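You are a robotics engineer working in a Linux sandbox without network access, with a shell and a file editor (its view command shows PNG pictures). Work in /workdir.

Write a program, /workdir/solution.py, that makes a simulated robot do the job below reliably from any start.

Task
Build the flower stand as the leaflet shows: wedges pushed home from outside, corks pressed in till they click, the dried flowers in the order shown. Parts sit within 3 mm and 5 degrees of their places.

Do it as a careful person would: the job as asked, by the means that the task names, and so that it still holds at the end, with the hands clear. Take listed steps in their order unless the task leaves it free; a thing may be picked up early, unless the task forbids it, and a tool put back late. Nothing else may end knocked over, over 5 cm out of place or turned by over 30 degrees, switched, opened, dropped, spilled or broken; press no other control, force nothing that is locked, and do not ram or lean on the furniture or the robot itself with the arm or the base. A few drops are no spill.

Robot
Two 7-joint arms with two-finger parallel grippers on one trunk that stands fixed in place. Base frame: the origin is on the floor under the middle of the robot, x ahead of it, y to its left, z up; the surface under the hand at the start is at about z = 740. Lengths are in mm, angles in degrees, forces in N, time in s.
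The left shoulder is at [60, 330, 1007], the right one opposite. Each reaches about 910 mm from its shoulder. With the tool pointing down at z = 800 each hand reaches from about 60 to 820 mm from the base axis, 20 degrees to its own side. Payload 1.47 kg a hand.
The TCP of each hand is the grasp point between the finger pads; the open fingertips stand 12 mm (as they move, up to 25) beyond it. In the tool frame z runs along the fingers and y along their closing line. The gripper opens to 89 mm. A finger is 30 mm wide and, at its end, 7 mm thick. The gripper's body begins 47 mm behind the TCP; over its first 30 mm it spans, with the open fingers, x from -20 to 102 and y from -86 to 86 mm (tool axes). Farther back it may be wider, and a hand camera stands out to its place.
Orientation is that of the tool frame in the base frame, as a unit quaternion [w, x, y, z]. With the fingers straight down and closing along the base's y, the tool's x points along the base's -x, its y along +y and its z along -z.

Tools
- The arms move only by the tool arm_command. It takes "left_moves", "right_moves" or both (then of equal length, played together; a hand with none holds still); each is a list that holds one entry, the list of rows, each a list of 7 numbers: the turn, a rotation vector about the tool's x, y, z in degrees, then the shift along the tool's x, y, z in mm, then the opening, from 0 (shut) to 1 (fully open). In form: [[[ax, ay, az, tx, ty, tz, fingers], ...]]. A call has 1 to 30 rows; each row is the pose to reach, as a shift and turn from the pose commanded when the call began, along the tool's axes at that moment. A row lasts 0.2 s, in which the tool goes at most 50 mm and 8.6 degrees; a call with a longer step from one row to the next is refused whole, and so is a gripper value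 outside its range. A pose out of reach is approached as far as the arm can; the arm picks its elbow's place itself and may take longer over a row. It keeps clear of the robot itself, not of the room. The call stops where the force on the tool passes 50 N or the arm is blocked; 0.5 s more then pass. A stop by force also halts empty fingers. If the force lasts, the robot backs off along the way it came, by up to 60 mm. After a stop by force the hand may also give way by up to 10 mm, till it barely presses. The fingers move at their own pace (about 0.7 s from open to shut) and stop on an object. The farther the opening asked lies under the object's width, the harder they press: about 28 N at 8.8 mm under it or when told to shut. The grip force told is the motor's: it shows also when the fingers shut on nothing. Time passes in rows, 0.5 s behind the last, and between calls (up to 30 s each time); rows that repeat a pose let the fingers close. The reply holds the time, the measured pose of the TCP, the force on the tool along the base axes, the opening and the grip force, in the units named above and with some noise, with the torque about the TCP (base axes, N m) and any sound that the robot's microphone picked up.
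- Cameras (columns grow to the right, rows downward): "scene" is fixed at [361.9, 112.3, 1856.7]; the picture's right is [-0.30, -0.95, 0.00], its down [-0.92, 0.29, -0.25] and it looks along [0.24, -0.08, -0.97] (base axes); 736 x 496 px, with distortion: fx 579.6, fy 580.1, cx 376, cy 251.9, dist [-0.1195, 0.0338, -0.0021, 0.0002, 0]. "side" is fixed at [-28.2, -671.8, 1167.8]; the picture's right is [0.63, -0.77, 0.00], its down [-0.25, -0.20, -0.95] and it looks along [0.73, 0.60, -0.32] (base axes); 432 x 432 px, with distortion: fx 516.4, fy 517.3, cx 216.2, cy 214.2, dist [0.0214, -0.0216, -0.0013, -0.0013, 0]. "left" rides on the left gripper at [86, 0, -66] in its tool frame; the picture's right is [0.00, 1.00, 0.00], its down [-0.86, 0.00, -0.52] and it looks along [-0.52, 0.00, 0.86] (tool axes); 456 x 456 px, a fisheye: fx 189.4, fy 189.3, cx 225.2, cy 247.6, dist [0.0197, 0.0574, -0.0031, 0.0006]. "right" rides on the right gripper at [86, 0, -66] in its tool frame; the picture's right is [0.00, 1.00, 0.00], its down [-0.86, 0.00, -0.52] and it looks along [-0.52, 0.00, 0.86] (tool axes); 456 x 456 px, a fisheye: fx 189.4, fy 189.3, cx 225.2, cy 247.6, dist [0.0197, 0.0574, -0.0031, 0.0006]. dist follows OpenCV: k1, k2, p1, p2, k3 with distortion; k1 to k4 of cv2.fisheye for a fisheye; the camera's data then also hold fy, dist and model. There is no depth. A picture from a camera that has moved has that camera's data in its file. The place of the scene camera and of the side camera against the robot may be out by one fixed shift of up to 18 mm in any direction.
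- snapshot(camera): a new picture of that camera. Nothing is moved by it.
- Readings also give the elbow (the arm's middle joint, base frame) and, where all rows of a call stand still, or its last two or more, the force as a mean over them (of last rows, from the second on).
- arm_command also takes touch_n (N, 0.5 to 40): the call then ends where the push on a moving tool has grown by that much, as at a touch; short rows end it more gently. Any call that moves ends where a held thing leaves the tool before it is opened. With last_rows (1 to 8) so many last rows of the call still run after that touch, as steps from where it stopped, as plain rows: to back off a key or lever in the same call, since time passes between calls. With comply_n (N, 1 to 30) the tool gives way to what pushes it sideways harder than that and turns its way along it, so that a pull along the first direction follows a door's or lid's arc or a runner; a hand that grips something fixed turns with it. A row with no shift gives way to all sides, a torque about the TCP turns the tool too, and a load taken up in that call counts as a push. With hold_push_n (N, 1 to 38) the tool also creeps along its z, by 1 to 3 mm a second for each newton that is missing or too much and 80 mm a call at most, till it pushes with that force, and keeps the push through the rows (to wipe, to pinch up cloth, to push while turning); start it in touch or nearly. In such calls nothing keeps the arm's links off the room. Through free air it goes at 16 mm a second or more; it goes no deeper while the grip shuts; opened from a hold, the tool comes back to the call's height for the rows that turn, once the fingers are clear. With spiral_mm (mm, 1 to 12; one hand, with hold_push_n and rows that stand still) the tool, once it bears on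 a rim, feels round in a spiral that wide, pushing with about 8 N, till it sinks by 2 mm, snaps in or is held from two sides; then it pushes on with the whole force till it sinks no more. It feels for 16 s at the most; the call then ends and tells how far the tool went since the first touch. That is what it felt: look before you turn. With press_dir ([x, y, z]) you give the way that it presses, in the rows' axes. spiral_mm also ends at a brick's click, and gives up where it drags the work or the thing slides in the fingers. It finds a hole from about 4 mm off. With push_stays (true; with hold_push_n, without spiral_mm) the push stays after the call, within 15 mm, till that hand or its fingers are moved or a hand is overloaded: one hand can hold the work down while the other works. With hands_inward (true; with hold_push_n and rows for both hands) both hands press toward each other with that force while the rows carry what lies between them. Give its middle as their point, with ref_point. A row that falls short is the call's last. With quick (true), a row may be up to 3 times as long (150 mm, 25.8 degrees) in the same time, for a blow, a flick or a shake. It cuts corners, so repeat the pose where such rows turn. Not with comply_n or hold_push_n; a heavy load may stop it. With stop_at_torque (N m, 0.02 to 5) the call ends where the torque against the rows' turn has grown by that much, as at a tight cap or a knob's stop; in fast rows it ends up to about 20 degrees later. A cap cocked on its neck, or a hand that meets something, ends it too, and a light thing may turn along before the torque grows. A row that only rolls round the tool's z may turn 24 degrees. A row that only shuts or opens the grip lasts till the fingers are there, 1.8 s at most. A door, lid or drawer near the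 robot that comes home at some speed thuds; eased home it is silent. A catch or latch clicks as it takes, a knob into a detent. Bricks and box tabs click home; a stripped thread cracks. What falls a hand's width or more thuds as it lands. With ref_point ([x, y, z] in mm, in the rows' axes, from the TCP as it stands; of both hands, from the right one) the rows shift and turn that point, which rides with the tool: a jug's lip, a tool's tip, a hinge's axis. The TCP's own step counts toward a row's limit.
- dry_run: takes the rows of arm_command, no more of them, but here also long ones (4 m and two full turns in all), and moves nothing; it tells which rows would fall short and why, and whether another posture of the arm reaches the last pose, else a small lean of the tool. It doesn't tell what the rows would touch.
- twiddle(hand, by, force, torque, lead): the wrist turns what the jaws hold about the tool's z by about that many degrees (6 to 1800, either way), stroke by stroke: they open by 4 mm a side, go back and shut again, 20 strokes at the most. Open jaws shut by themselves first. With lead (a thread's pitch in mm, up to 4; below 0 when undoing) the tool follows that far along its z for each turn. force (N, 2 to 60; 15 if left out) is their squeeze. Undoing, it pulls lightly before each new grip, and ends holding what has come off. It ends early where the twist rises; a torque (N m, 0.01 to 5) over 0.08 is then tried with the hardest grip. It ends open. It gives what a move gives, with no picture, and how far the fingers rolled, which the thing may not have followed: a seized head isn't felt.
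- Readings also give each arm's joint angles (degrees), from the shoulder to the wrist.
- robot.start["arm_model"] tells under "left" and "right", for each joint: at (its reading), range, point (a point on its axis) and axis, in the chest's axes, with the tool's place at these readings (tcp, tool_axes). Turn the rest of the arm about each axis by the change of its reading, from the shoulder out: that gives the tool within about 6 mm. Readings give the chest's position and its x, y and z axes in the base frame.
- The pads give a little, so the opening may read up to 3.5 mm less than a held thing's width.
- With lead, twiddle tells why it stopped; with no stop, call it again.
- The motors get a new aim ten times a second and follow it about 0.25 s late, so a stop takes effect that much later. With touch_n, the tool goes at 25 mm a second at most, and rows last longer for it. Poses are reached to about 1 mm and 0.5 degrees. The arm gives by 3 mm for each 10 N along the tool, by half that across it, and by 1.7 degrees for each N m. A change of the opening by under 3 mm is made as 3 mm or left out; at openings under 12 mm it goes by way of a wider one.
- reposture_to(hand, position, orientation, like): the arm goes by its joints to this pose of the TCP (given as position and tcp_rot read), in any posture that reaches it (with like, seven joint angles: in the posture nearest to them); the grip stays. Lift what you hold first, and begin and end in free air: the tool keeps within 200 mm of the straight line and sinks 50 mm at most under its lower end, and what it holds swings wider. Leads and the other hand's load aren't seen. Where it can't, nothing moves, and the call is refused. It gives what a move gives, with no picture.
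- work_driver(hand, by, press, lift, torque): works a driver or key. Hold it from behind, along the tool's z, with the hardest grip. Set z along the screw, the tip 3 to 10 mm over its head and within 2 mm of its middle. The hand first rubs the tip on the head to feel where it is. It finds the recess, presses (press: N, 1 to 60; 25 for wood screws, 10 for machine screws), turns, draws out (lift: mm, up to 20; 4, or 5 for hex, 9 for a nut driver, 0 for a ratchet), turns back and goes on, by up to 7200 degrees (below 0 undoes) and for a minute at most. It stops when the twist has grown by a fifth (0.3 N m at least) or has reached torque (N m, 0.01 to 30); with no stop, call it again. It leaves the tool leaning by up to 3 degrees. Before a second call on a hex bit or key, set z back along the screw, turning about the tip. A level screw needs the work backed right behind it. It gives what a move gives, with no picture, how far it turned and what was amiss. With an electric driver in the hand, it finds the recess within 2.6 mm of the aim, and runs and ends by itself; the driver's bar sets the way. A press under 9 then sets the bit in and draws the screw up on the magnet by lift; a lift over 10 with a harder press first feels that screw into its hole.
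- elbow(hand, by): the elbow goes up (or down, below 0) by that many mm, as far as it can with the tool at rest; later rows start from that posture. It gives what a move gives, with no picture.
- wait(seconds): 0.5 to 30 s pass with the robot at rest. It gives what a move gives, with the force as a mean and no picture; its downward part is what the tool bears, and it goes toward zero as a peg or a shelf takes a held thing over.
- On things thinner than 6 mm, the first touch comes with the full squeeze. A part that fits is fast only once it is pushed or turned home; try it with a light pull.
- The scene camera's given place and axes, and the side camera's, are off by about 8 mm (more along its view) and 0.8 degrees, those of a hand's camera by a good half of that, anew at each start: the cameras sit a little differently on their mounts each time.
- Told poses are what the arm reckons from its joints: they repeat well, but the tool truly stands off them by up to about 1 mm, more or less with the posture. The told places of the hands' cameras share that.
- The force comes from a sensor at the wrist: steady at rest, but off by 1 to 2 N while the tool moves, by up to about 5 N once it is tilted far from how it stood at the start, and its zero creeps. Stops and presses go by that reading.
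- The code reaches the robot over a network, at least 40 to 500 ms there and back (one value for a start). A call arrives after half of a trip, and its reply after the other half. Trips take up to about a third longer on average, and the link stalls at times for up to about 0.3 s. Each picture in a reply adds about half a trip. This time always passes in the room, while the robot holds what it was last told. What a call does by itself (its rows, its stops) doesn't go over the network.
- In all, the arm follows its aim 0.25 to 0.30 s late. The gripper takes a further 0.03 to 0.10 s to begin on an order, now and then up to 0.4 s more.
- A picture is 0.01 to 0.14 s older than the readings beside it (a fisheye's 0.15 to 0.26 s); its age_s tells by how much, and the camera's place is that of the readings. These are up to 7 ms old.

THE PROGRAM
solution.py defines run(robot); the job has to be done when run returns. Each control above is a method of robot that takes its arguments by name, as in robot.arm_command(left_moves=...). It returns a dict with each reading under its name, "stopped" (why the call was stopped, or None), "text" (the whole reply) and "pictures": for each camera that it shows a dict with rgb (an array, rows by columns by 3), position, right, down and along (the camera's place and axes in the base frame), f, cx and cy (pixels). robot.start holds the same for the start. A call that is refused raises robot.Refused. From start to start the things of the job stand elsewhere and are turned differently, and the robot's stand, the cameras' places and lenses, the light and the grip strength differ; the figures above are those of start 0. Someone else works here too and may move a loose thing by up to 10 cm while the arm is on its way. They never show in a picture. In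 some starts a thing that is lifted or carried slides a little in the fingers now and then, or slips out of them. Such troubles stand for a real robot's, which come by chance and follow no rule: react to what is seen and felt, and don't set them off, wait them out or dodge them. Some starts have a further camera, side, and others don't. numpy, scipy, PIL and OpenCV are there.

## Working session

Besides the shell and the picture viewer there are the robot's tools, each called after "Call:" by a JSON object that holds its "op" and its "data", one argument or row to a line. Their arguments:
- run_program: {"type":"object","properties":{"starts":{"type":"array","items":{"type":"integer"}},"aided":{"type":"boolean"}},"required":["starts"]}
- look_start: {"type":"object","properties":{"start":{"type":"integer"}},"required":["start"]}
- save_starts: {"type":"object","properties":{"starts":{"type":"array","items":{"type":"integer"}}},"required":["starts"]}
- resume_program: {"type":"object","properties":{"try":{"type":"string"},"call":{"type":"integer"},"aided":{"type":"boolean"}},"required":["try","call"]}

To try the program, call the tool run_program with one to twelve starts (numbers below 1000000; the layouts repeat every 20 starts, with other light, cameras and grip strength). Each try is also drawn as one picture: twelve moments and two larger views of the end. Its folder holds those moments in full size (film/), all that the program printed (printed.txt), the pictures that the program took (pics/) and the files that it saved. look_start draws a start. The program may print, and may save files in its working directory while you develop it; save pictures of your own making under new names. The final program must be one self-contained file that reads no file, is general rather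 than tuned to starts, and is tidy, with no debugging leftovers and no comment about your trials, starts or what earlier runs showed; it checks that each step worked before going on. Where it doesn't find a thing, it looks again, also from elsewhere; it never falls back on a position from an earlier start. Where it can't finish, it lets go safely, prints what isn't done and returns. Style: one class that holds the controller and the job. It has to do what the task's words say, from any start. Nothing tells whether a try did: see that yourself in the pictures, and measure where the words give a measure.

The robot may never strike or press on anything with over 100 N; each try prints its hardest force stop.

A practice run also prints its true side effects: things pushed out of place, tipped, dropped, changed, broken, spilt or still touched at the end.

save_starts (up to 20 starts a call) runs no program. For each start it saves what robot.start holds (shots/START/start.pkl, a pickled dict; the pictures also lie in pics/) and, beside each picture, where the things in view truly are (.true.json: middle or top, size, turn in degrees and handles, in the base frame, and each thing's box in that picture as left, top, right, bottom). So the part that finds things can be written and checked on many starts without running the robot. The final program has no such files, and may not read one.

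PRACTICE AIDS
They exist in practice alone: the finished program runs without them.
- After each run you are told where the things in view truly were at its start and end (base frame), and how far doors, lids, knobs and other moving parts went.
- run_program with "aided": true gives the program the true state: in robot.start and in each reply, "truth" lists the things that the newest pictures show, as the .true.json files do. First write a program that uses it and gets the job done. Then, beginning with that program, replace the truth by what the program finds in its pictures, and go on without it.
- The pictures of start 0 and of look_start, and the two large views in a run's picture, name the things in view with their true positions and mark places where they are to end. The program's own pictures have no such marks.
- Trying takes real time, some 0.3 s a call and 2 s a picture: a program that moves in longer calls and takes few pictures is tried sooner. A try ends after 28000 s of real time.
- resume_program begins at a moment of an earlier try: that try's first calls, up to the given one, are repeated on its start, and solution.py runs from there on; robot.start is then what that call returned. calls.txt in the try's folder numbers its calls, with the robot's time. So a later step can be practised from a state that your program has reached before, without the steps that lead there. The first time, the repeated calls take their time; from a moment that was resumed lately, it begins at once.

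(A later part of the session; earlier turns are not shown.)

```bash
cd /workdir && wc -l src/*.py && cat src/00_head.py src/10_build.py src/12_kit.py src/14_tint.py src/15_free.py
```

```text
   107 src/00_head.py
   130 src/10_build.py
    83 src/12_kit.py
    36 src/14_tint.py
    53 src/15_free.py
    88 src/17_grasp.py
    15 src/25_init.py
    71 src/30_arm.py
   190 src/32_move.py
   217 src/40_see.py
   204 src/45_find.py
    74 src/50_world.py
   195 src/52_track.py
   238 src/55_plan.py
   306 src/60_job.py
    63 src/80_dbg.py
     4 src/90_run.py
    21 src/91_dbgrun.py
  2095 total
"""Builds the flower stand of the leaflet with a two-armed robot.

Lengths are in mm, angles in degrees and forces in N. A pose is a 4x4 matrix in the base frame.
"""
from functools import lru_cache
from types import SimpleNamespace as Record

import cv2
import numpy as np
from numpy.linalg import inv as inverse
from scipy.spatial import cKDTree
from scipy.spatial.transform import Rotation

HANDS = ('left', 'right')
X, Y, Z = np.eye(3)


# ---------------------------------------------------------------- geometry

def pose(position=(0, 0, 0), axes=np.eye(3)):
    result = np.eye(4)
    result[:3, :3], result[:3, 3] = axes, position
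    return result


def shift(x=0.0, y=0.0, z=0.0):
    return pose((x, y, z))


def turn(axis, degrees):
    return pose(axes=cv2.Rodrigues(np.radians(degrees) * np.asarray(axis, float))[0])


def carry(a, points):
    return np.asarray(points) @ a[:3, :3].T + a[:3, 3]


def carry_all(poses, points):
    return points @ poses[:, :3, :3].transpose(0, 2, 1) + poses[:, None, :3, 3]


def motions(shifts, turns):
    """A stack of poses from rows of shifts and of rotation vectors."""
    result = np.tile(np.eye(4), (len(shifts), 1, 1))
    result[:, :3, :3], result[:, :3, 3] = Rotation.from_rotvec(turns, degrees=True).as_matrix(), shifts
    return result


def about(point, motion):
    return pose(point) @ motion @ pose(-np.asarray(point))


def moved(a, by):
    return pose(a[:3, 3] + by, a[:3, :3])


def dot(a, b):
    return np.einsum('...i,...i->...', a, b)


def norm(v):
    return np.sqrt(dot(v, v))


def unit(v):
    return v / (norm(v)[..., None] + 1e-12)


def apart(a, b):
    return norm(a[:3, 3] - b[:3, 3])


def turn_between(a, b):
    """The rotation vector, in a's axes, that turns pose a into pose b."""
    return Rotation.from_matrix(a[:3, :3].T @ b[:3, :3]).as_rotvec(degrees=True)


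def blend(a, b, share):
    return moved(a @ turn(turn_between(a, b), share), share * (b - a)[:3, 3])


def tip_onto(a, b):
    """The shortest turn that takes direction a to direction b."""
    axis = np.cross(a, b)
    return turn(unit(axis), np.degrees(np.arctan2(norm(axis), a @ b)))


def heading(v):
    return np.degrees(np.arctan2(v[1], v[0]))


def tool_pose(position, yaw, lean=0.0):
    """Fingers down, the camera looking toward yaw; a lean swings the fingers that way."""
    return moved(turn(Z, yaw) @ turn(Y, 180 - lean), position)


def thin_out(poses):
    """As few of the poses after the first as leave each within one row's step of the one before."""
    kept = [poses[0]]
    for place, after in zip(poses[1:], poses[2:]):
        if apart(kept[-1], after) > 43 or norm(turn_between(kept[-1], after)) > 7.7:
            kept.append(place)
    return [*kept[1:], *poses[1:][-1:]]


def other_hand(hand):
    return HANDS[hand == 'left']


# ---------------------------------------------------------------- shapes

def oblong(size_x, size_y, z, x=0.0, y=0.0):
    return np.array([[x + i * size_x / 2, y + j * size_y / 2, z]
                     for i, j in ((-1, -1), (1, -1), (1, 1), (-1, 1))])


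def circle(width, z, x=0.0, y=0.0):
    angles = np.linspace(0, 2 * np.pi, 24, endpoint=False)
    return np.c_[x + width / 2 * np.cos(angles), y + width / 2 * np.sin(angles), np.full(24, z)]


def scaled(ring, factor):
    return ring.mean(0) + factor * (ring - ring.mean(0))


def skin(rings):
    """The surface through the rings: its facets, and its outer edges.

    An edge holds its start, its end, and the normals and middles of the two facets that meet there.
    """
    a = np.array(rings, float)
    b = np.roll(a, -1, 1)
    normals = unit(np.cross(b[1:] - a[:-1], a[1:] - b[:-1]))
    facets = np.stack([a[:-1], b[:-1], b[1:], a[1:]], 2)
    middles = facets.mean(2)
    around = np.stack([a[1:-1], b[1:-1], normals[:-1], normals[1:], middles[:-1], middles[1:]], 2)
    along = np.stack([a[:-1], a[1:], np.roll(normals, 1, 1), normals, np.roll(middles, 1, 1), middles], 2)
    edges = np.concatenate([around.reshape(-1, 6, 3), along.reshape(-1, 6, 3)])
    return Record(facets=facets.reshape(-1, 4, 3), edges=edges[dot(edges[:, 5] - edges[:, 4], edges[:, 2]) < -1e-3])


def body(*rings):
    return skin([scaled(rings[0], 0.01), *rings, scaled(rings[-1], 0.01)])


def turned(*profile):
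    """A round body from pairs of width and height."""
    return body(*[circle(width, z) for width, z in profile])


def hole(ring, inward=-Z):
    rim = skin([scaled(ring, 1.8), ring, ring + 10 * inward]).edges
    return Record(facets=np.zeros((0, 4, 3)), edges=rim[np.abs(rim[:, 2] @ inward) > 0.9])


def block(size_x, size_y, bottom, top, x=0.0, y=0.0, round_off=False):
    """A box or an upright cylinder: its middle, its half sizes, and whether it is round."""
    return [x, y, (bottom + top) / 2, size_x / 2, size_y / 2, (top - bottom) / 2, round_off]


def rod(width, bottom, top):
    return block(width, width, bottom, top, round_off=True)


def block_body(solid):
    x, y, z, half_x, half_y, half_z, _ = solid
    return body(*[oblong(2 * half_x, 2 * half_y, z + side * half_z, x, y) for side in (-1, 1)])


def surface(solids, spacing):
    """Points all over the faces of the blocks."""
    clouds = []
    for solid in np.array(solids, float):
        half = solid[3:6]
        ticks = [np.linspace(-1, 1, int(np.ceil(2 * size / spacing)) + 1) for size in half]
        for k in range(3):
            face = np.stack(np.meshgrid(*ticks[:k], [-1, 1], *ticks[k + 1:]), -1).reshape(-1, 3)
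            if solid[6]:
                face[:, :2] /= np.maximum(1, norm(face[:, :2]))[:, None]
            clouds.append(solid[:3] + face * half)
    return np.unique(np.concatenate(clouds), axis=0)


def edge_samples(edges, spacing):
    counts = np.maximum(1, np.round(norm(edges[:, 1] - edges[:, 0]) / spacing)).astype(int)
    shares = np.concatenate([(np.arange(count) + 0.5) / count for count in counts])[:, None]
    edges = np.repeat(edges, counts, 0)
    tangents = unit(edges[:, 1] - edges[:, 0])
    return Record(points=edges[:, 0] + shares * (edges[:, 1] - edges[:, 0]), tangents=tangents, normals=edges[:, 2:4],
                  widths=2 * norm(np.cross(edges[:, 4:] - edges[:, :1], tangents[:, None])),
                  smooth=dot(edges[:, 2], edges[:, 3]) > 0.85)


def face_samples(facets, count=240):
    """Points spread evenly over the facets, with normals as long as the area that each stands for."""
    normals = np.cross(facets[:, 2] - facets[:, 0], facets[:, 3] - facets[:, 1]) / 2
    areas, steps = np.cumsum(norm(normals)), np.arange(count) + 0.5
    chosen = np.searchsorted(areas, steps / count * areas[-1])
    u, v = (steps * 0.7549 % 1)[:, None], (steps * 0.5698 % 1)[:, None]
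    a, b, c, d = facets[chosen].transpose(1, 0, 2)
    return Record(points=(a + u * (b - a)) * (1 - v) + (d + u * (c - d)) * v,
                  normals=unit(normals[chosen]) * areas[-1] / count)


def shape(colour, solids, bodies=None, holes=(), spacing=2.0, rests=(), order=1, levels=(0, 8)):
    """A thing's model: its edges and faces to see it by, and blocks for what it hides and touches.

    The rests are the ways in which it can lie other than upright, the levels the heights over the table at which it
    may do so; order counts the turns about z after which it looks the same.
    """
    skins = [*(bodies or map(block_body, solids)), *holes]
    facets = np.concatenate([each.facets for each in skins])
    corners = np.unique(facets.reshape(-1, 3).round(2), axis=0)
    middle = (corners.min(0) + corners.max(0)) / 2
    span = norm(corners - middle).max()
    return Record(colour=colour, solids=np.array(solids, float), cloud=surface(solids, 2.0), corners=corners,
                  edges=edge_samples(np.concatenate([each.edges for each in skins]), spacing),
                  faces=face_samples(facets), middle=middle, span=span, radius=span,
                  rests=np.array([pose(), *rests]), levels=np.array(levels),
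                  symmetries=np.array([turn(Z, 360 * k / order) for k in range(order)]))


def first_hit(solids, origin, rays, margin):
    """How far each ray goes before it meets one of the blocks, grown by margin."""
    result = np.full(len(rays), np.inf)
    steps = 1 / np.where(np.abs(rays.T) < 1e-6, 1e-6, rays.T)
    for solid in solids:
        start, half = origin - solid[:3], np.maximum(solid[3:6] + margin, 0.1)
        middle, span = -start[:, None] * steps, half[:, None] * np.abs(steps)
        enter, leave = (middle - span).max(0), (middle + span).min(0)
        if solid[6]:
            flat = rays[:, 0] ** 2 + rays[:, 1] ** 2 + 1e-12
            nearest = -rays[:, :2] @ start[:2] / flat
            chord = np.sqrt(np.maximum(nearest ** 2 + (half[0] ** 2 - start[:2] @ start[:2]) / flat, 0))
            enter, leave = np.maximum(enter, nearest - chord), np.minimum(leave, nearest + chord)
        result = np.where((0 < enter) & (enter < leave) & (enter < result), enter, result)
    return result


# ---------------------------------------------------------------- the kit

TABLE, EDGE_TO_LEAFLET = 740.0, 450.0
POST_X, ROW_Y, TUBE_X = 104.0, 18.0, (-66.0, -22.0, 22.0, 66.0)
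TRAY_Y = (-84.0, -28.0, 28.0, 84.0)
ON_FACE = [turn(X, 90), turn(X, -90)]


def rail_shape(colour, slot_width):
    holes = [hole(oblong(16.8, slot_width, 10, x)) for x in (-POST_X, POST_X)]
    holes += [hole(circle(25.4, 10, x)) for x in TUBE_X]
    return shape(colour, [block(244, 48, 0, 10)], holes=holes, spacing=4, order=2, levels=(0, 16))


def post_shape():
    profile = [(27, 0), (30, 1.5), (30, 16), (42, 16), (42, 36), (30, 36), (30, 71.5), (25, 74), (20, 74),
               (20, 105), (14, 108)]
    slot = np.array([[8, -3.4, 84], [8, 3.4, 84], [8, 3.4, 94.7], [8, -3.4, 94.7]])
    solids = [block(16, 30, 0, 72), block(16, 42, 16, 36), block(16, 20, 72, 106), block(16, 14, 106, 108)]
    return shape('oak', solids, [body(*[oblong(16, *ring) for ring in profile])],
                 [hole(slot, -X), hole(carry(turn(Z, 180), slot), X)], 2.5, [turn(Y, 90), turn(X, 90)], 2)


def wedge_shape():
    rings = [oblong(top, 6, x, -top / 2) for top, x in ((7, -24), (10, 0), (20, 0), (20, 14))]
    solids = [block(14, 6, 0, 20, x=7), block(24, 6, 0, 7, x=-12), block(12, 6, 7, 8.5, x=-6)]
    return shape('walnut', solids, [body(*[carry(turn(Y, 90), ring) for ring in rings])], spacing=1.5,
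                 rests=[*ON_FACE, turn(Y, 18), turn(Y, -18), turn(X, 180) @ turn(Y, -28)],
                 levels=(0, 8, 90))


def stem_shape(colour, length, width, head):
    """A dried flower of that length, with a head of that width and height."""
    angles = np.radians(np.linspace(-80, 80, 9))
    bloom = turned(*zip(width * np.cos(angles), length - head / 2 + head / 2 * np.sin(angles)))
    stalk = turned((3, 0), (3, length - head))
    stalk.facets = stalk.facets[:0]
    solids = [rod(3, 0, length - head), rod(0.55 * width, length - head + 1, length - 1),
              rod(0.9 * width, length - 0.7 * head, length - 0.3 * head)]
    model = shape(colour, solids, [bloom, stalk], spacing=4, rests=[turn(Y, 85)], order=24)
    model.corners = np.r_[model.corners, circle(3, 0)]
    model.neck, model.radius = length - head, length
    return model


SHAPES = {
    'rail tray': shape('slate', [block(260, 240, 0, 8), *[block(45, 31.5, 8, 24.8, x, -80) for x in (-65, 65)],
                                 *[block(8, 140, 8, 16, x, 42.5) for x in (-44, 44)]], spacing=6, levels=[0]),
    'parts tray': shape('slate', [block(260, 240, 0, 8), block(35, 202, 8, 20, -35), block(41, 208, 8, 39, 35),
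                                  block(19, 188, 8, 47, 100), block(20, 71, 8, 13.5, -100),
                                  *[block(20, 52, 8, 13.5, -100, y) for y in (-82, 82)]], spacing=6, levels=[0],
                        holes=[hole(circle(width, z, x, y))
                               for width, z, x in ((19.5, 20, -35), (25.8, 39, 35)) for y in TRAY_Y]),
    'plinth': shape('oak', [block(244, 100, 0, 22)], spacing=4, levels=[0],
                    holes=[*[hole(oblong(16.3, 30.3, 22, x, ROW_Y)) for x in (-POST_X, POST_X)],
                           hole(oblong(57.6, 5, 22, 0, -38))]),
    'dark rail': rail_shape('walnut', 30.6),
    'pale rail': rail_shape('oak', 20.4),
    'post': post_shape(),
    'wedge': wedge_shape(),
    'tube': shape('glass', [rod(25, 7, 92), rod(18, 1, 7)], spacing=3, rests=[turn(Y, 90), turn(Y, 72)], order=24,
                  bodies=[turned((9, 0), (15.5, 1.2), (20.5, 3.8), (23.8, 7.3), (25, 11.5), (25, 92))]),
    'cork': shape('oak', [rod(28, 0, 11), rod(19, -10, 0)], [turned((17, -10), (21, -6), (21, 0), (28, 0), (28, 11))],
                  [hole(circle(12.3, 11))], 3, [turn(Y, 62), turn(Y, 180)], 24, (0, 8, 10)),
    'lavender': stem_shape('purple', 164, 14.5, 44),
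    'billy button': stem_shape('yellow', 143, 23.5, 24),
    'globe amaranth': stem_shape('crimson', 144, 20.5, 25),
    'bunny tail': stem_shape('cream', 156, 19.5, 36),
    'sign': shape('slate', [block(56, 4, 0, 30)], rests=ON_FACE),
}
FLAT_THINGS = ('rail tray', 'parts tray', 'plinth')
LARGE_THINGS = ('plinth', 'pale rail', 'dark rail', 'rail tray', 'parts tray')
FLOWERS = ('lavender', 'billy button', 'globe amaranth', 'bunny tail')
KIT = (*LARGE_THINGS, 'post', 'post', *FLOWERS, *['tube'] * 4, *['cork'] * 4, 'wedge', 'wedge', 'sign')

# Poses that are easily taken for each other, and where things lie against others in the kit as it is laid out.
LOOK_ALIKES = {'plinth': [turn(Z, 180)], 'rail': [shift(-44), shift(44)], 'tray': [turn(Z, 90 * k) for k in (1, 2, 3)]}
LAID_OUT = {'dark rail': ('pale rail', [turn(Z, angle) @ shift(0, 85) for angle in (0, 180)]),
            'rail tray': ('dark rail', [turn(Z, angle) @ shift(0, -85, -16) for angle in (0, 180)]),
            'sign': ('parts tray', [shift(-100, 0, 8) @ turn(Z, -90)]),
            **{flower: ('parts tray', [shift(100, y, 8) for y in TRAY_Y]) for flower in FLOWERS}}


# ---------------------------------------------------------------- colours

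SHADES = np.array([[0.33, 0.34, 0.33], [1, -1, 0], [-0.5, -0.5, 1]], np.float32)
TINTS = np.array([[1, 0, -1], [-0.5, 1, -0.5], [0, 1, 0]], np.float32)


def above(limit, softness, warm=0.0, green=0.0, light=0.0):
    """A soft bound on a pixel's tints, which are logarithms measured against the table's colour."""
    return np.array([warm, green, light, -limit], np.float32) / softness


def below(limit, softness, **tints):
    return -above(limit, softness, **tints)


COLOURS = {
    'oak': [above(0.17, 0.07, warm=1), above(-0.025, 0.015, green=1, warm=-0.06), below(0.2, 0.04, green=1)],
    'walnut': [above(0.09, 0.05, warm=1), below(-0.017, 0.012, green=1, warm=-0.04), above(-0.18, 0.04, green=1),
               below(-0.1, 0.2, light=1)],
    'glass': [above(0.028, 0.015, green=1), above(0.035, 0.015, green=1, warm=-0.2), below(0.2, 0.04, green=1),
              above(-0.34, 0.05, warm=1)],
    'slate': [below(-0.075, 0.04, warm=1, light=0.03), below(0.035, 0.015, green=1), above(-0.06, 0.02, green=1)],
    'purple': [below(-0.13, 0.05, green=1), below(0.1, 0.1, warm=1)],
    'yellow': [above(0.22, 0.06, green=1), above(0.5, 0.1, warm=1)],
    'crimson': [below(-0.2, 0.06, green=1), above(0.25, 0.1, warm=1)],
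    'cream': [above(0.018, 0.01, green=1), above(0.01, 0.04, warm=1), below(0.3, 0.05, warm=1)],
}

# The stages of a fit: how many pixels far it looks for an edge, and whether by colour or else by shade.
FINE_STAGES = [(4, False), (3, False), (2, False), (1.5, False)]
STAGES = [(5, True), (3, True), (3, False), (2, False), (1.5, False)]
COLOUR_STAGES = [(reach, True) for reach, _ in STAGES]
SHADE_STAGES = [(8, False), (6, False), *FINE_STAGES]
WIDE_STAGES = [(14, True), (12, True), (10, True), (7, True), *STAGES]


def freedom(members, frame, shifts, turns):
    """A way for things or views to move together in a fit, with the spread to expect along the frame's axes."""
    return Record(members=members, frame=frame, motion=pose(), spread=np.r_[shifts * np.ones(3), turns * np.ones(3)])


def among(thing, things):
    return any(thing is other for other in things)


# ---------------------------------------------------------------- the arms

JOINT_LIMITS = np.array([[-170, -110, -170, 24, -170, -85, -169], [170, 110, 170, 168, 170, 170, 169]])
EASY_JOINTS = np.array([[-120, -60, -70, 42, -95, 10, -150], [120, 75, 70, 150, 95, 130, 150]])
JOINT_WEIGHTS = np.array([0, 0, 1.2, 0, 0.5, 0, 0.02]) * 1e-4
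WIDEST, STAND_OFF, ARMS_APART = 89.0, 60.0, 190.0
AT_EASE = {'left': tool_pose((260, 480, 1080), 215), 'right': tool_pose((260, -480, 1080), 145)}
SURVEYED = {'left': np.array([600.0, 280, 1030]), 'right': np.array([600.0, -280, 1030])}
SURVEY_ROUND = np.array([(-130, -220, 0), (80, -190, 0), (120, 0, 0), (70, 200, 0), (-130, 220, 0)])
CAMERA_AND_WRIST = [block(34, 34, -80, -44, x=94), block(40, 30, -80, -60, x=58), block(30, 44, -128, -82, x=-47),
                    rod(100, -270, -150)]
ARM_GIRTH = np.array([(0, 0, -55), (45, 0, -35), (-45, 0, -35), (0, 45, -35), (0, -45, -35)])
MAP_CORNER, MAP_SIZE = np.array([100, -800]), np.array([900, 1600])


def fingertip(opening):
    """How far the fingertips stand beyond the TCP at this opening."""
    return np.sqrt(55 ** 2 - (opening / 2 - 9) ** 2) - 30


@lru_cache(maxsize=None)
def gripper_shape(opening):
    """Blocks for the finger plates and their ribs, then for the links and the body."""
    tip, half = fingertip(opening), opening / 2
    fingers = [(31, 7, tip - 42, tip, 3.5), (16, 7, tip - 42, tip - 6, 10.5), (32, 22, tip - 54, tip - 36, 12),
               (32, 38, -50, tip - 52, 19)]
    solids = [block(*sizes, y=side * (half + out)) for *sizes, out in fingers for side in (-1, 1)]
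    return Record(solids=np.array([*solids, block(64, 106, -150, -47, x=7)]), middle=-50 * Z, radius=125.0)


@lru_cache(maxsize=None)
def gripper_cloud(opening, shut_to, coming=0.0):
    """Points on all that the gripper sweeps as it comes so far along its axis and shuts to that width."""
    solids = np.r_[gripper_shape(opening).solids, CAMERA_AND_WRIST] + [0, 0, -coming / 2, 0, 0, coming / 2, 0]
    fingers = np.r_[solids[:4], gripper_shape(shut_to).solids[:2]]
    return np.r_[surface(fingers, 5.5), surface(solids[4:] + np.array([0, 0, 0, 3, 3, 3, 0]), 13)].astype(np.float32)


def cells(points):
    """Where the points fall in a flattened height map of square millimetres."""
    row, column = (np.clip(points[..., k] - MAP_CORNER[k], 0, MAP_SIZE[k] - 1).astype(np.int32) for k in (0, 1))
    return row * MAP_SIZE[1] + column
```

```bash
cd /workdir && cat src/17_grasp.py src/25_init.py src/30_arm.py src/32_move.py
```

```text
# ---------------------------------------------------------------- grasps and seats

def grasps(width, rows, frame=pose(), cost=0.0, plays=(10, 6)):
    """Ways to hold a thing, with the fingers closing along the frame's y and the camera on either side.

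    A row holds the tool's tilt toward the frame's x, the x and z of a point on the fingertips' edge, how far the
    edge's middle lies from that point, and how far short of its seat the thing is let go; None where it can't be
    seated in this grasp. A play is how much wider than the thing the fingers open.
    """
    return [Record(pose=frame @ shift(x, 0, z) @ turn(Y, 180 + tilt) @ shift(aside) @ turn(Z, side)
                   @ shift(z=-fingertip(width)), width=width, least=max(width - 2.5, width / 2),
                   opening=width + play, short=short, cost=cost + 1.5 * (play < plays[0]))
            for tilt, x, z, aside, short in rows for side in (0, 180) for play in plays]


def stem_grasps(neck):
    """By the stalk, just under the head; the fingers stop above the cork, and the flower slides the rest."""
    rows = [(90, -10, neck - 2.5, -16, 136.5 - neck), (75, -9, neck - 5, -16, 138 - neck)]
    return grasps(3, rows, plays=[13]) + grasps(3, [(90, -3.5, neck - 3, -16, 137 - neck)], cost=3, plays=[13])


ACROSS, BACK_ACROSS = turn(Z, -90), turn(Z, 90)
WEDGE_ENDS = [(90, -1.8, 1.5, 16, None), (90, -1.8, 0, 4, None), (90, -1.8, 12, -16, None)]
RAIL_GRASPS = (grasps(48, [(0, 0, -2, 0, 0), (15, 0, 0, 0, 0), (30, 0, 2, 0, 0)], plays=(12, 6))
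               + grasps(48, [(0, 0, 1.5, 0, 0), (15, 0, 5.5, 0, 0)], cost=1, plays=(12, 6))
               + grasps(48, [(0, 26, -2, 0, 0), (0, 26, 1.5, 0, 0)], cost=1, plays=(12, 6)))
GRASPS = {
    'post': (grasps(16, [(0, 0, 80, 0, 0), (15, 0, 82, 0, 0), (30, 0, 84, 0, 0)], ACROSS, plays=(14, 6))
             + grasps(20, [(0, 0, 80, 0, 0), (15, 0, 82, 0, 0), (30, 0, 86, 0, 0)], cost=0.5, plays=(14, 6))
             + grasps(20, [(30, -6.5, 88, -16, 0), (45, -6.5, 91, -16, 0), (60, -6.5, 100, -16, 0),
                           (90, -6.5, 108, -16, 0)], cost=1)
             + grasps(30, [(90, -6.5, 54, 0, None), (120, -6.5, 46, 16, None), (135, -6.5, 53, 16, None)], cost=1)
             + grasps(16, [(45, -8, 85, -16, 0), (90, -8, 55, 0, None)], ACROSS, cost=2, plays=[10])),
    'dark rail': RAIL_GRASPS,
    'pale rail': RAIL_GRASPS,
    'wedge': (grasps(6, [(0, -3, 7.5, -16, 7), (-15, 1.5, 4, -16, 7), (15, -3, 11, -16, 7)])
              + grasps(6, [(0, -3, 11, -16, 7), (-15, 1.5, 7, -16, 7), (-30, 6.5, 4, -16, 7), (-30, 6.5, 7, -16, 7),
                           (30, -3, 17.5, -16, 7)], cost=1.5, plays=[10])
              + grasps(6, [(0, 13, 7.5, 16, None), (-18, 0, 8, 0, None), (18, 0, 10, 0, None), (90, -4, 10, 0, None),
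                           (150, 7, 13, 0, None)], cost=1, plays=[10])
              + [grasp for frame in (ACROSS, BACK_ACROSS) for grasp in
                 grasps(38, WEDGE_ENDS, shift(-5) @ frame, plays=(8, 5))
                 + grasps(20, [(90, -1.8, z, 0, None) for z in (0, -10, 10)], shift(7, 0, 10) @ frame @ turn(X, 90),
                          cost=1, plays=[8])]),
    'tube': (grasps(25, [(0, 0, 72, 0, 0), (15, 0, 75, 0, 0), (30, 0, 76, 6, 0)])
             + grasps(25, [(30, -10.5, 81, -16, 5), (45, -10.5, 87, -16, 6), (60, -10.5, 92, -16, 6),
                           (90, -10.5, 99, -16, 3)], cost=1, plays=[7])
             + grasps(25, [(90, -8, 50, 0, None), (120, -10.5, 40, 16, None), (135, -10.5, 46, 16, None)], plays=[8])),
    'cork': (grasps(28, [(0, 0, 1.5, 0, 0), (15, 8, 1.5, 16, 0)])
             + grasps(28, [(0, 0, 4.5, 0, 0), (30, 4.5, 1.5, 16, 0), (30, 8.7, -2, 16, 0), (45, 5, -1.5, 16, 0), (60, -2, 0.5, 16, 0),
                           (180, 0, 9.5, 0, None), (135, 6, 9.5, -16, None), (90, -6, 5, 0, None)], cost=1, plays=[8])),
    **{flower: stem_grasps(SHAPES[flower].neck) for flower in FLOWERS},
    'sign': (grasps(56, [(20, 10, 12.5, 16, 0), (30, 4, 12.5, 16, 0), (45, 2, 12.5, 16, 0), (60, -3, 12.5, 16, 0)], ACROSS)
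             + grasps(56, [(0, 0, 12.5, 0, None), (90, -1, 1.5, 16, None), (-90, 1, 1.5, -16, None)], ACROSS, plays=[8])),
}
PINCHES = grasps(30, [(tilt, 0, 14, 0, 0) for tilt in (0, -15, 15, -30, 30)], shift(-1) @ ACROSS, plays=[28])
PRESSES = grasps(0, [(0, 0, 11, 0, 0), (12, 8, 11, 16, 0), (25, 8, 11, 16, 0)], plays=[0])
DRAGS = [grasp for frame, width in ((pose(), 20), (turn(Z, 180), 20), (ACROSS, 16), (BACK_ACROSS, 16))
         for grasp in grasps(width, [(0, 0, 80, 0, 0), (15, 0, 82, 0, 0)], frame, plays=[12])]


def fitting(seats, into, entry, slack, parked, tries):
    """How a kind of part goes on the stand, and on the table.

    That is: its seats in the plinth's frame, the kind of part that takes it, from where it comes to its seat, the
    shifts and turns that it can make there, the ways in which it may be put down for a new grasp, and by what steps
    it is tried farther aside when it doesn't go in.
    """
    return Record(seats=seats, into=into, entry=np.array(entry, float), slack=slack, parked=parked,
                  asides=tries * np.array([0, 0, 1, -1, 2, -2]))


STEPS = {
    'post': fitting([shift(x, ROW_Y, 6) for x in (-POST_X, POST_X)], 'plinth', 26 * Z, (0.2, (0.5, 0.5, 0.7)),
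                    [pose(), turn(Y, 90)], 0.7),
    'dark rail': fitting([shift(0, ROW_Y, 42)], 'plinth', 82 * Z, (0.4, 0.15), [pose()], 0.65),
    'pale rail': fitting([shift(0, ROW_Y, 80)], 'plinth', 44 * Z, (0.5, 0.15), [pose()], 0.65),
    'wedge': fitting([shift(0, ROW_Y, 90.3) @ turn(Z, angle) @ shift(POST_X + 8) for angle in (0, 180)], 'post',
                     (34, 0, 2.1), ((3, 0.3, 0.5), 1.5), [turn(X, 8), turn(X, -8), pose(), *ON_FACE], 0.7),
    'tube': fitting([shift(x, ROW_Y, 22) for x in TUBE_X], 'pale rail', 78 * Z, (0.3, 0.3), [turn(Y, 90), pose()], 3),
    'cork': fitting([shift(x, ROW_Y, 114) for x in TUBE_X], 'tube', 19 * Z, (0.6, 1.0), [pose(), turn(Y, 90)], 1.5),
    **{flower: fitting([shift(x, ROW_Y, 25)], 'cork', 112 * Z, ((1.5, 1.5, 1), (2.5, 2.5, 0.1)), [turn(Y, 85)], 5)
       for flower, x in zip(FLOWERS, TUBE_X)},
    'sign': fitting([shift(0, -38, 12)], 'plinth', 19 * Z, (0.5, (2, 0.2, 0.5)), [pose(), *ON_FACE], 0.8),
}
DETOUR = 14.0


class StandBuilder:
    """The controller of both arms, and the job. A RuntimeError stands for a setback from which it goes on."""

    def __init__(self, robot):
        self.robot, self.state, self.random = robot, robot.start, np.random.default_rng(0)
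        self.arms = {hand: self.read_arm(hand) for hand in HANDS}
        self.openings = dict.fromkeys(HANDS, WIDEST)
        self.mounts, self.rays, self.whites, self.edge = {}, {}, {}, 0.0
        self.things = [Record(kind=kind, shape=SHAPES[kind], pose=None, level=True, clear=False, last=None, was=None,
                              seat=None, home=False, misses=0) for kind in KIT]
        self.plinth, self.load, self.clicked = self.things[0], None, False
        self.sure, self.surveys, self.setbacks, self.giving_up = 0.4, 0, 0, False

    # ------------------------------------------------------------ kinematics

    def read_arm(self, hand):
        start = self.robot.start
        model = start['arm_model'][hand]
        chest = pose(start['chest position'], np.array(start['chest axes']).T)
        axes = unit(np.array(model['axis']) @ chest[:3, :3].T)
        return Record(at=np.array(model['at']), range=np.array(model['range']), axes=axes,
                      skew=np.cross(np.eye(3), axes[:, None]), points=carry(chest, model['point']),
                      tool=self.tool(hand))

    def forward(self, hand, joints):
        """Tool axes, TCP, joint axes and joint points for each row of joint angles."""
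        arm = self.arms[hand]
        change = np.radians(joints - arm.at)[..., None, None]
        turns = np.eye(3) + np.sin(change) * arm.skew + (1 - np.cos(change)) * (arm.skew @ arm.skew)
        frame, offset = np.tile(np.eye(3), (len(joints), 1, 1)), np.zeros((len(joints), 3))
        axes, points = [], []
        for k in range(7):
            axes.append(frame @ arm.axes[k])
            points.append(frame @ arm.points[k] + offset)
            frame = frame @ turns[:, k]
            offset = points[k] - frame @ arm.points[k]
        return (frame @ arm.tool[:3, :3], frame @ arm.tool[:3, 3] + offset,
                np.stack(axes, 1), np.stack(points, 1))

    def tool_poses(self, hand, joints):
        poses = np.tile(pose(), (len(joints), 1, 1))
        poses[:, :3, :3], poses[:, :3, 3], _, _ = self.forward(hand, joints)
        return poses

    @staticmethod
    def strain(joints):
        """How awkward postures are, and the slope of that by joint."""
        beyond = joints - np.clip(joints, EASY_JOINTS[0], EASY_JOINTS[1])
        return ((joints ** 2) @ JOINT_WEIGHTS + (beyond ** 2).sum(-1) / 200,
                2 * joints * JOINT_WEIGHTS + beyond / 100)

    def upright_posture(self, hand, poses):
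        """A first guess at the joints: elbow up, arm in one plane, the last joint turned to suit."""
        arm = self.arms[hand]
        wrist = poses[:, :3, 3] - 240 * poses[:, :3, 2] - arm.points[0]
        joints = np.tile([0.0, 20, 0, 95, 0, 70, 0], (len(poses), 1))
        joints[:, 0] = heading(wrist.T) * arm.axes[0, 2]
        frame, _, axes, _ = self.forward(hand, joints)
        rest = frame.transpose(0, 2, 1) @ poses[:, :3, :3]
        roll = np.degrees(np.arctan2(rest[:, 1, 0] - rest[:, 0, 1], rest[:, 0, 0] + rest[:, 1, 1]))
        joints[:, 6] = roll * np.sum(axes[:, 6] * frame[:, :, 2], -1)
        return joints

    def postures(self, hand, poses, like=None):
        """Joint angles for each pose, and their strain: infinite where the pose is out of reach."""
        poses = np.asarray(poses)
        joints = self.upright_posture(hand, poses) if like is None else np.zeros((len(poses), 7)) + like
        for step in range(22):
            frame, tcp, axes, points = self.forward(hand, joints)
            twist = Rotation.from_matrix(poses[:, :3, :3] @ frame.transpose(0, 2, 1)).as_rotvec()
            error = np.concatenate([(poses[:, :3, 3] - tcp) / 300, twist], 1)
            columns = np.concatenate([np.cross(axes, tcp[:, None] - points) / 300, axes], 2)
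            rows = columns.transpose(0, 2, 1)
            drift = np.zeros_like(joints)
            if like is None and step < 16:
                drift = np.clip(-self.strain(joints)[1], -0.25, 0.25)
            wanted = error[..., None] - rows @ drift[..., None]
            change = drift + (columns @ np.linalg.solve(rows @ columns + 4e-4 * np.eye(6), wanted))[..., 0]
            change /= np.maximum(1, np.abs(change).max(1, keepdims=True) / 0.45)
            joints = np.clip(joints + np.degrees(change), JOINT_LIMITS[0], JOINT_LIMITS[1])
            if like is not None and norm(error).max() < 1e-3:
                break
        return joints, np.where(norm(error) < 4e-3, self.strain(joints)[0], np.inf)


    # ------------------------------------------------------------ moving

    def tool(self, hand):
        axes = Rotation.from_quat(np.roll(self.state[hand + '_tcp_rot'], -1)).as_matrix()
        return pose(self.state[hand + '_position'], axes)

    def joints(self, hand):
        return np.array(self.state[hand + '_joint angles'])

    def width(self, hand):
        return self.state[hand + '_grip_width']

    def force(self, hand):
        return np.array(self.state[hand + '_wrist_force'])

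    def command(self, control, **arguments):
        """Makes a call that moves the robot, and follows what the hand holds."""
        self.state = control(**arguments)
        self.after_call(control, arguments)  #DBG
        self.clicked |= any(sound in str(self.state.get('heard')) for sound in ('snap', 'click'))
        if self.load:
            hand, thing = self.load.hand, self.load.thing
            thing.pose = self.tool(hand) @ inverse(self.load.grasp.pose)
            if self.width(hand) < 1.4:
                self.load = None
                self.lose(thing)
                raise RuntimeError(f'the {thing.kind} slipped out of the fingers')
            if self.width(hand) < self.load.grasp.least - 1:
                self.load.grasp.least, self.load.handicap = 0, 60
                raise RuntimeError(f'the {thing.kind} has turned in the fingers')

    def go(self, hand, *goals, pace=44.0, **options):
        """Moves the tool straight from goal to goal, by so many mm a row; returns how far it ends from the last."""
        steps, last = [], self.tool(hand)
        for goal in goals:
            count = int(max(apart(last, goal) / pace, norm(turn_between(last, goal)) / 7.8)) + 1
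            steps, last = steps + [blend(last, goal, (k + 1) / count) for k in range(count)], goal
        steps += [last] * (len(steps) > 1 and not options)
        for some in np.array_split(steps, (len(steps) + 25) // 26):
            start = self.tool(hand)
            rows = [[*turn_between(start, step), *(inverse(start) @ step)[:3, 3], self.openings[hand] / WIDEST]
                    for step in some]
            self.command(self.robot.arm_command, **{hand + '_moves': [np.round(rows, 3).tolist()]}, **options)
            if self.state['stopped'] or apart(self.tool(hand), some[-1]) > 5:
                break
        return apart(self.tool(hand), last)

    def grip(self, hand, opening):
        self.openings[hand] = opening
        self.go(hand, self.tool(hand))

    def feel(self, hand, force, *goals):
        """Goes slowly from goal to goal till the tool meets something; returns how far it ends from the last."""
        return self.go(hand, *goals, pace=5, touch_n=force)

    def push_down(self, hand, force, aside=np.zeros(3), **options):
        tool = self.tool(hand)
        self.go(hand, *[moved(tool, aside * share) for share in (0.4, 0.8, 1, 1)], hold_push_n=force,
                press_dir=(-tool[2, :3]).round(4).tolist(), **options)

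    def relief(self, things):
        """Height maps of the table, the leaflet and these things; each has them wider by a further margin."""
        x, leaflet = np.arange(MAP_SIZE[0]) + MAP_CORNER[0], max(self.edge, 400) + EDGE_TO_LEAFLET
        ground = np.select([x < self.edge - 3, x < leaflet + 35], [0, TABLE], TABLE + 1.7 * (x - leaflet))
        heights = np.repeat(ground, MAP_SIZE[1]).astype(np.float32)
        for thing in things:
            points = carry(thing.pose, thing.shape.cloud).astype(np.float32)
            np.maximum.at(heights, cells(points), points[:, 2])
        maps = [cv2.morphologyEx(heights.reshape(MAP_SIZE), cv2.MORPH_CLOSE, np.ones((3, 3)))]
        for size in (3, 5, 7, 13):
            maps.append(cv2.dilate(maps[-1], cv2.getStructuringElement(cv2.MORPH_ELLIPSE, (size, size))))
        return maps

    @staticmethod
    def headroom(heights, poses, cloud):
        """For each pose, how far the cloud stays above the height map."""
        points = carry_all(np.asarray(poses, np.float32), cloud)
        return (points[..., 2] - heights.ravel()[cells(points)]).min(1)

    def arm_room(self, heights, hand, joints):
        """For each posture, how far the wrist and the forearm stay above the height map."""
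        elbows, wrists = self.forward(hand, joints)[3][:, [3, 5], None].transpose(1, 0, 2, 3)
        points = np.concatenate([wrists + share * (elbows - wrists) + ARM_GIRTH for share in (0, 0.15, 0.3, 0.5)], 1)
        return (points[..., 2] - heights.ravel()[cells(points)]).min(1)

    def bulk(self, hand):
        """Points on the gripper and on what it holds, in the tool's frame."""
        cloud = gripper_cloud(round(max(self.width(hand), self.openings[hand])),
                              round(self.width(hand) if self.load else self.openings[hand]))
        if self.load and self.load.hand == hand:
            cloud = np.r_[cloud, carry(inverse(self.load.grasp.pose), self.load.thing.shape.cloud[::5])]
        return cloud.astype(np.float32)

    def obstacles(self):
        return self.known(self.load.thing) if self.load else self.known()

    def safe_height(self):
        """The height to keep above while things stand in unknown places."""
        heights = [thing.shape.corners[:, 2].max() + 25 for thing in self.things if thing.pose is None]
        return TABLE + max(heights, default=0)

    def nearness(self, hand, joints):
        """For each posture of this arm, how far it is from the other arm."""
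        bones = []
        for side, angles in ((hand, joints), (other_hand(hand), self.joints(other_hand(hand))[None])):
            frame, tcp, _, points = self.forward(side, angles)
            chain = np.stack([points[:, 3], points[:, 5], tcp - 200 * frame[..., 2], tcp, tcp + frame @ (95, 0, -60)], 1)
            bones.append(np.concatenate([chain[:, 1:] + share * (chain[:, :-1] - chain[:, 1:])
                                         for share in (0, 0.33, 0.67)], 1))
        return norm(bones[0][:, :, None] - bones[1][0]).min((1, 2))

    def ascent(self, hand, start, joints):
        """Poses and postures straight above this one; higher up they draw in where the arm is too short."""
        inward = unit((self.shoulder(hand) - start[:3, 3]) * (1, 1, 0))
        poses, postures, pulls = [start], [joints], np.array([0, 8, 16, 28])
        for step in range(12):
            options = [moved(poses[-1], 25 * Z + pull * inward) for pull in pulls]
            found, strain = self.postures(hand, options, postures[-1])
            best = np.argmin(strain + (0.1 if step > 1 else 2) * pulls)
            if np.isinf(strain[best]) or poses[-1][2, 3] > 1150:
                break
            poses, postures = poses + [options[best]], postures + [found[best]]
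        return np.array(poses), np.array(postures)

    def swing_room(self, start, end, cloud):
        """How far the cloud is sure to stay above things when the arm goes by its joints, which stray from the line."""
        reach = norm(cloud[cloud[:, 2] > -30]).max()
        line = np.linspace(start[:2, 3], end[:2, 3], 15)
        tops = [carry(thing.pose, thing.shape.corners)[:, 2].max() for thing in self.obstacles()
                if norm(line - self.middle(thing)[:2]).min() < 200 + reach + thing.shape.span]
        return min(start[2, 3], end[2, 3]) - 50 - reach - max([self.safe_height(), *tops])

    def route(self, hand, goal, by_rows):
        """The way to a pose: up, across as low as is clear, and down; by rows if no joint has to swing far."""
        (joints,), (strain,) = self.postures(hand, [goal])
        if np.isinf(strain):
            raise RuntimeError('a pose is out of reach')
        ups, leaving = self.ascent(hand, self.tool(hand), self.joints(hand))
        downs, coming = self.ascent(hand, goal, joints)
        heights, cloud, routes = self.relief(self.obstacles())[-1], self.bulk(hand), []
        lowest = [carry_all(poses, cloud)[..., 2].min(1) for poses in (ups, downs)]
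        for level in self.safe_height() + np.arange(0, 400, 15):
            up, down = (min(np.searchsorted(low, level), len(low) - 1) for low in lowest)
            postures, change = np.linspace(leaving[up], coming[down], 41), np.abs(coming[down] - leaving[up])
            across = self.tool_poses(hand, postures)
            across[:, :3, 3] += np.linspace((ups[up] - across[0])[:3, 3], (downs[down] - across[-1])[:3, 3], 41)
            room = min(self.headroom(heights, across, cloud).min(), self.arm_room(heights, hand, postures).min() + 10)
            plain = by_rows and postures[:, 5].min() > 15 and change[2] < 25 and change[4] < 70 and abs(joints[6]) < 160
            lacking = 0 if plain else min(0, self.swing_room(ups[up], downs[down], cloud))
            routes.append(Record(room=room, score=min(room, 15) + lacking / 20, plain=plain, up=ups[:up + 1],
                                 across=across, down=downs[down::-1], like=coming[down],
                                 postures=np.r_[postures, coming[:down]]))
            if routes[-1].score == 15:
                break
        return max(routes, key=lambda route: route.score)

    def follow(self, hand, *goals):
        """Goes by rows through free air; returns whether the hand got there, and backs off if it met something."""
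        if not goals or self.go(hand, *goals) < 4:
            return True
        if 'force' in (self.state['stopped'] or '') or norm(self.force(hand)) > 8:
            self.go(hand, moved(self.tool(hand), 40 * Z), pace=15)
            raise RuntimeError('the hand met something on its way')
        return False

    def travel(self, hand, goal, by_rows=True):
        """Takes the hand to a pose in free air."""
        route = self.route(hand, goal, by_rows)
        if goal is not AT_EASE[hand]:
            if route.room < 0:
                self.rest(hand)
                raise RuntimeError('there is no clear way')
            if self.nearness(hand, route.postures).min() < ARMS_APART:
                self.rest(other_hand(hand))
        up, across, down = map(thin_out, (route.up, route.across, route.down))
        if route.plain:
            if not self.follow(hand, *up, route.up[-1], *across, route.down[0], *down, goal):
                self.travel(hand, goal, False)
            return
        self.follow(hand, *up)
        self.command(self.robot.reposture_to, hand=hand, position=route.down[0][:3, 3].tolist(),
                     orientation=np.roll(Rotation.from_matrix(route.down[0][:3, :3]).as_quat(), 1).tolist(),
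                     like=route.like.tolist())
        if apart(self.tool(hand), route.down[0]) > 5 or not self.follow(hand, *down):
            raise RuntimeError('the hand did not get there')

    def rest(self, hand):
        if apart(self.tool(hand), AT_EASE[hand]) > 20:
            self.travel(hand, AT_EASE[hand])
```

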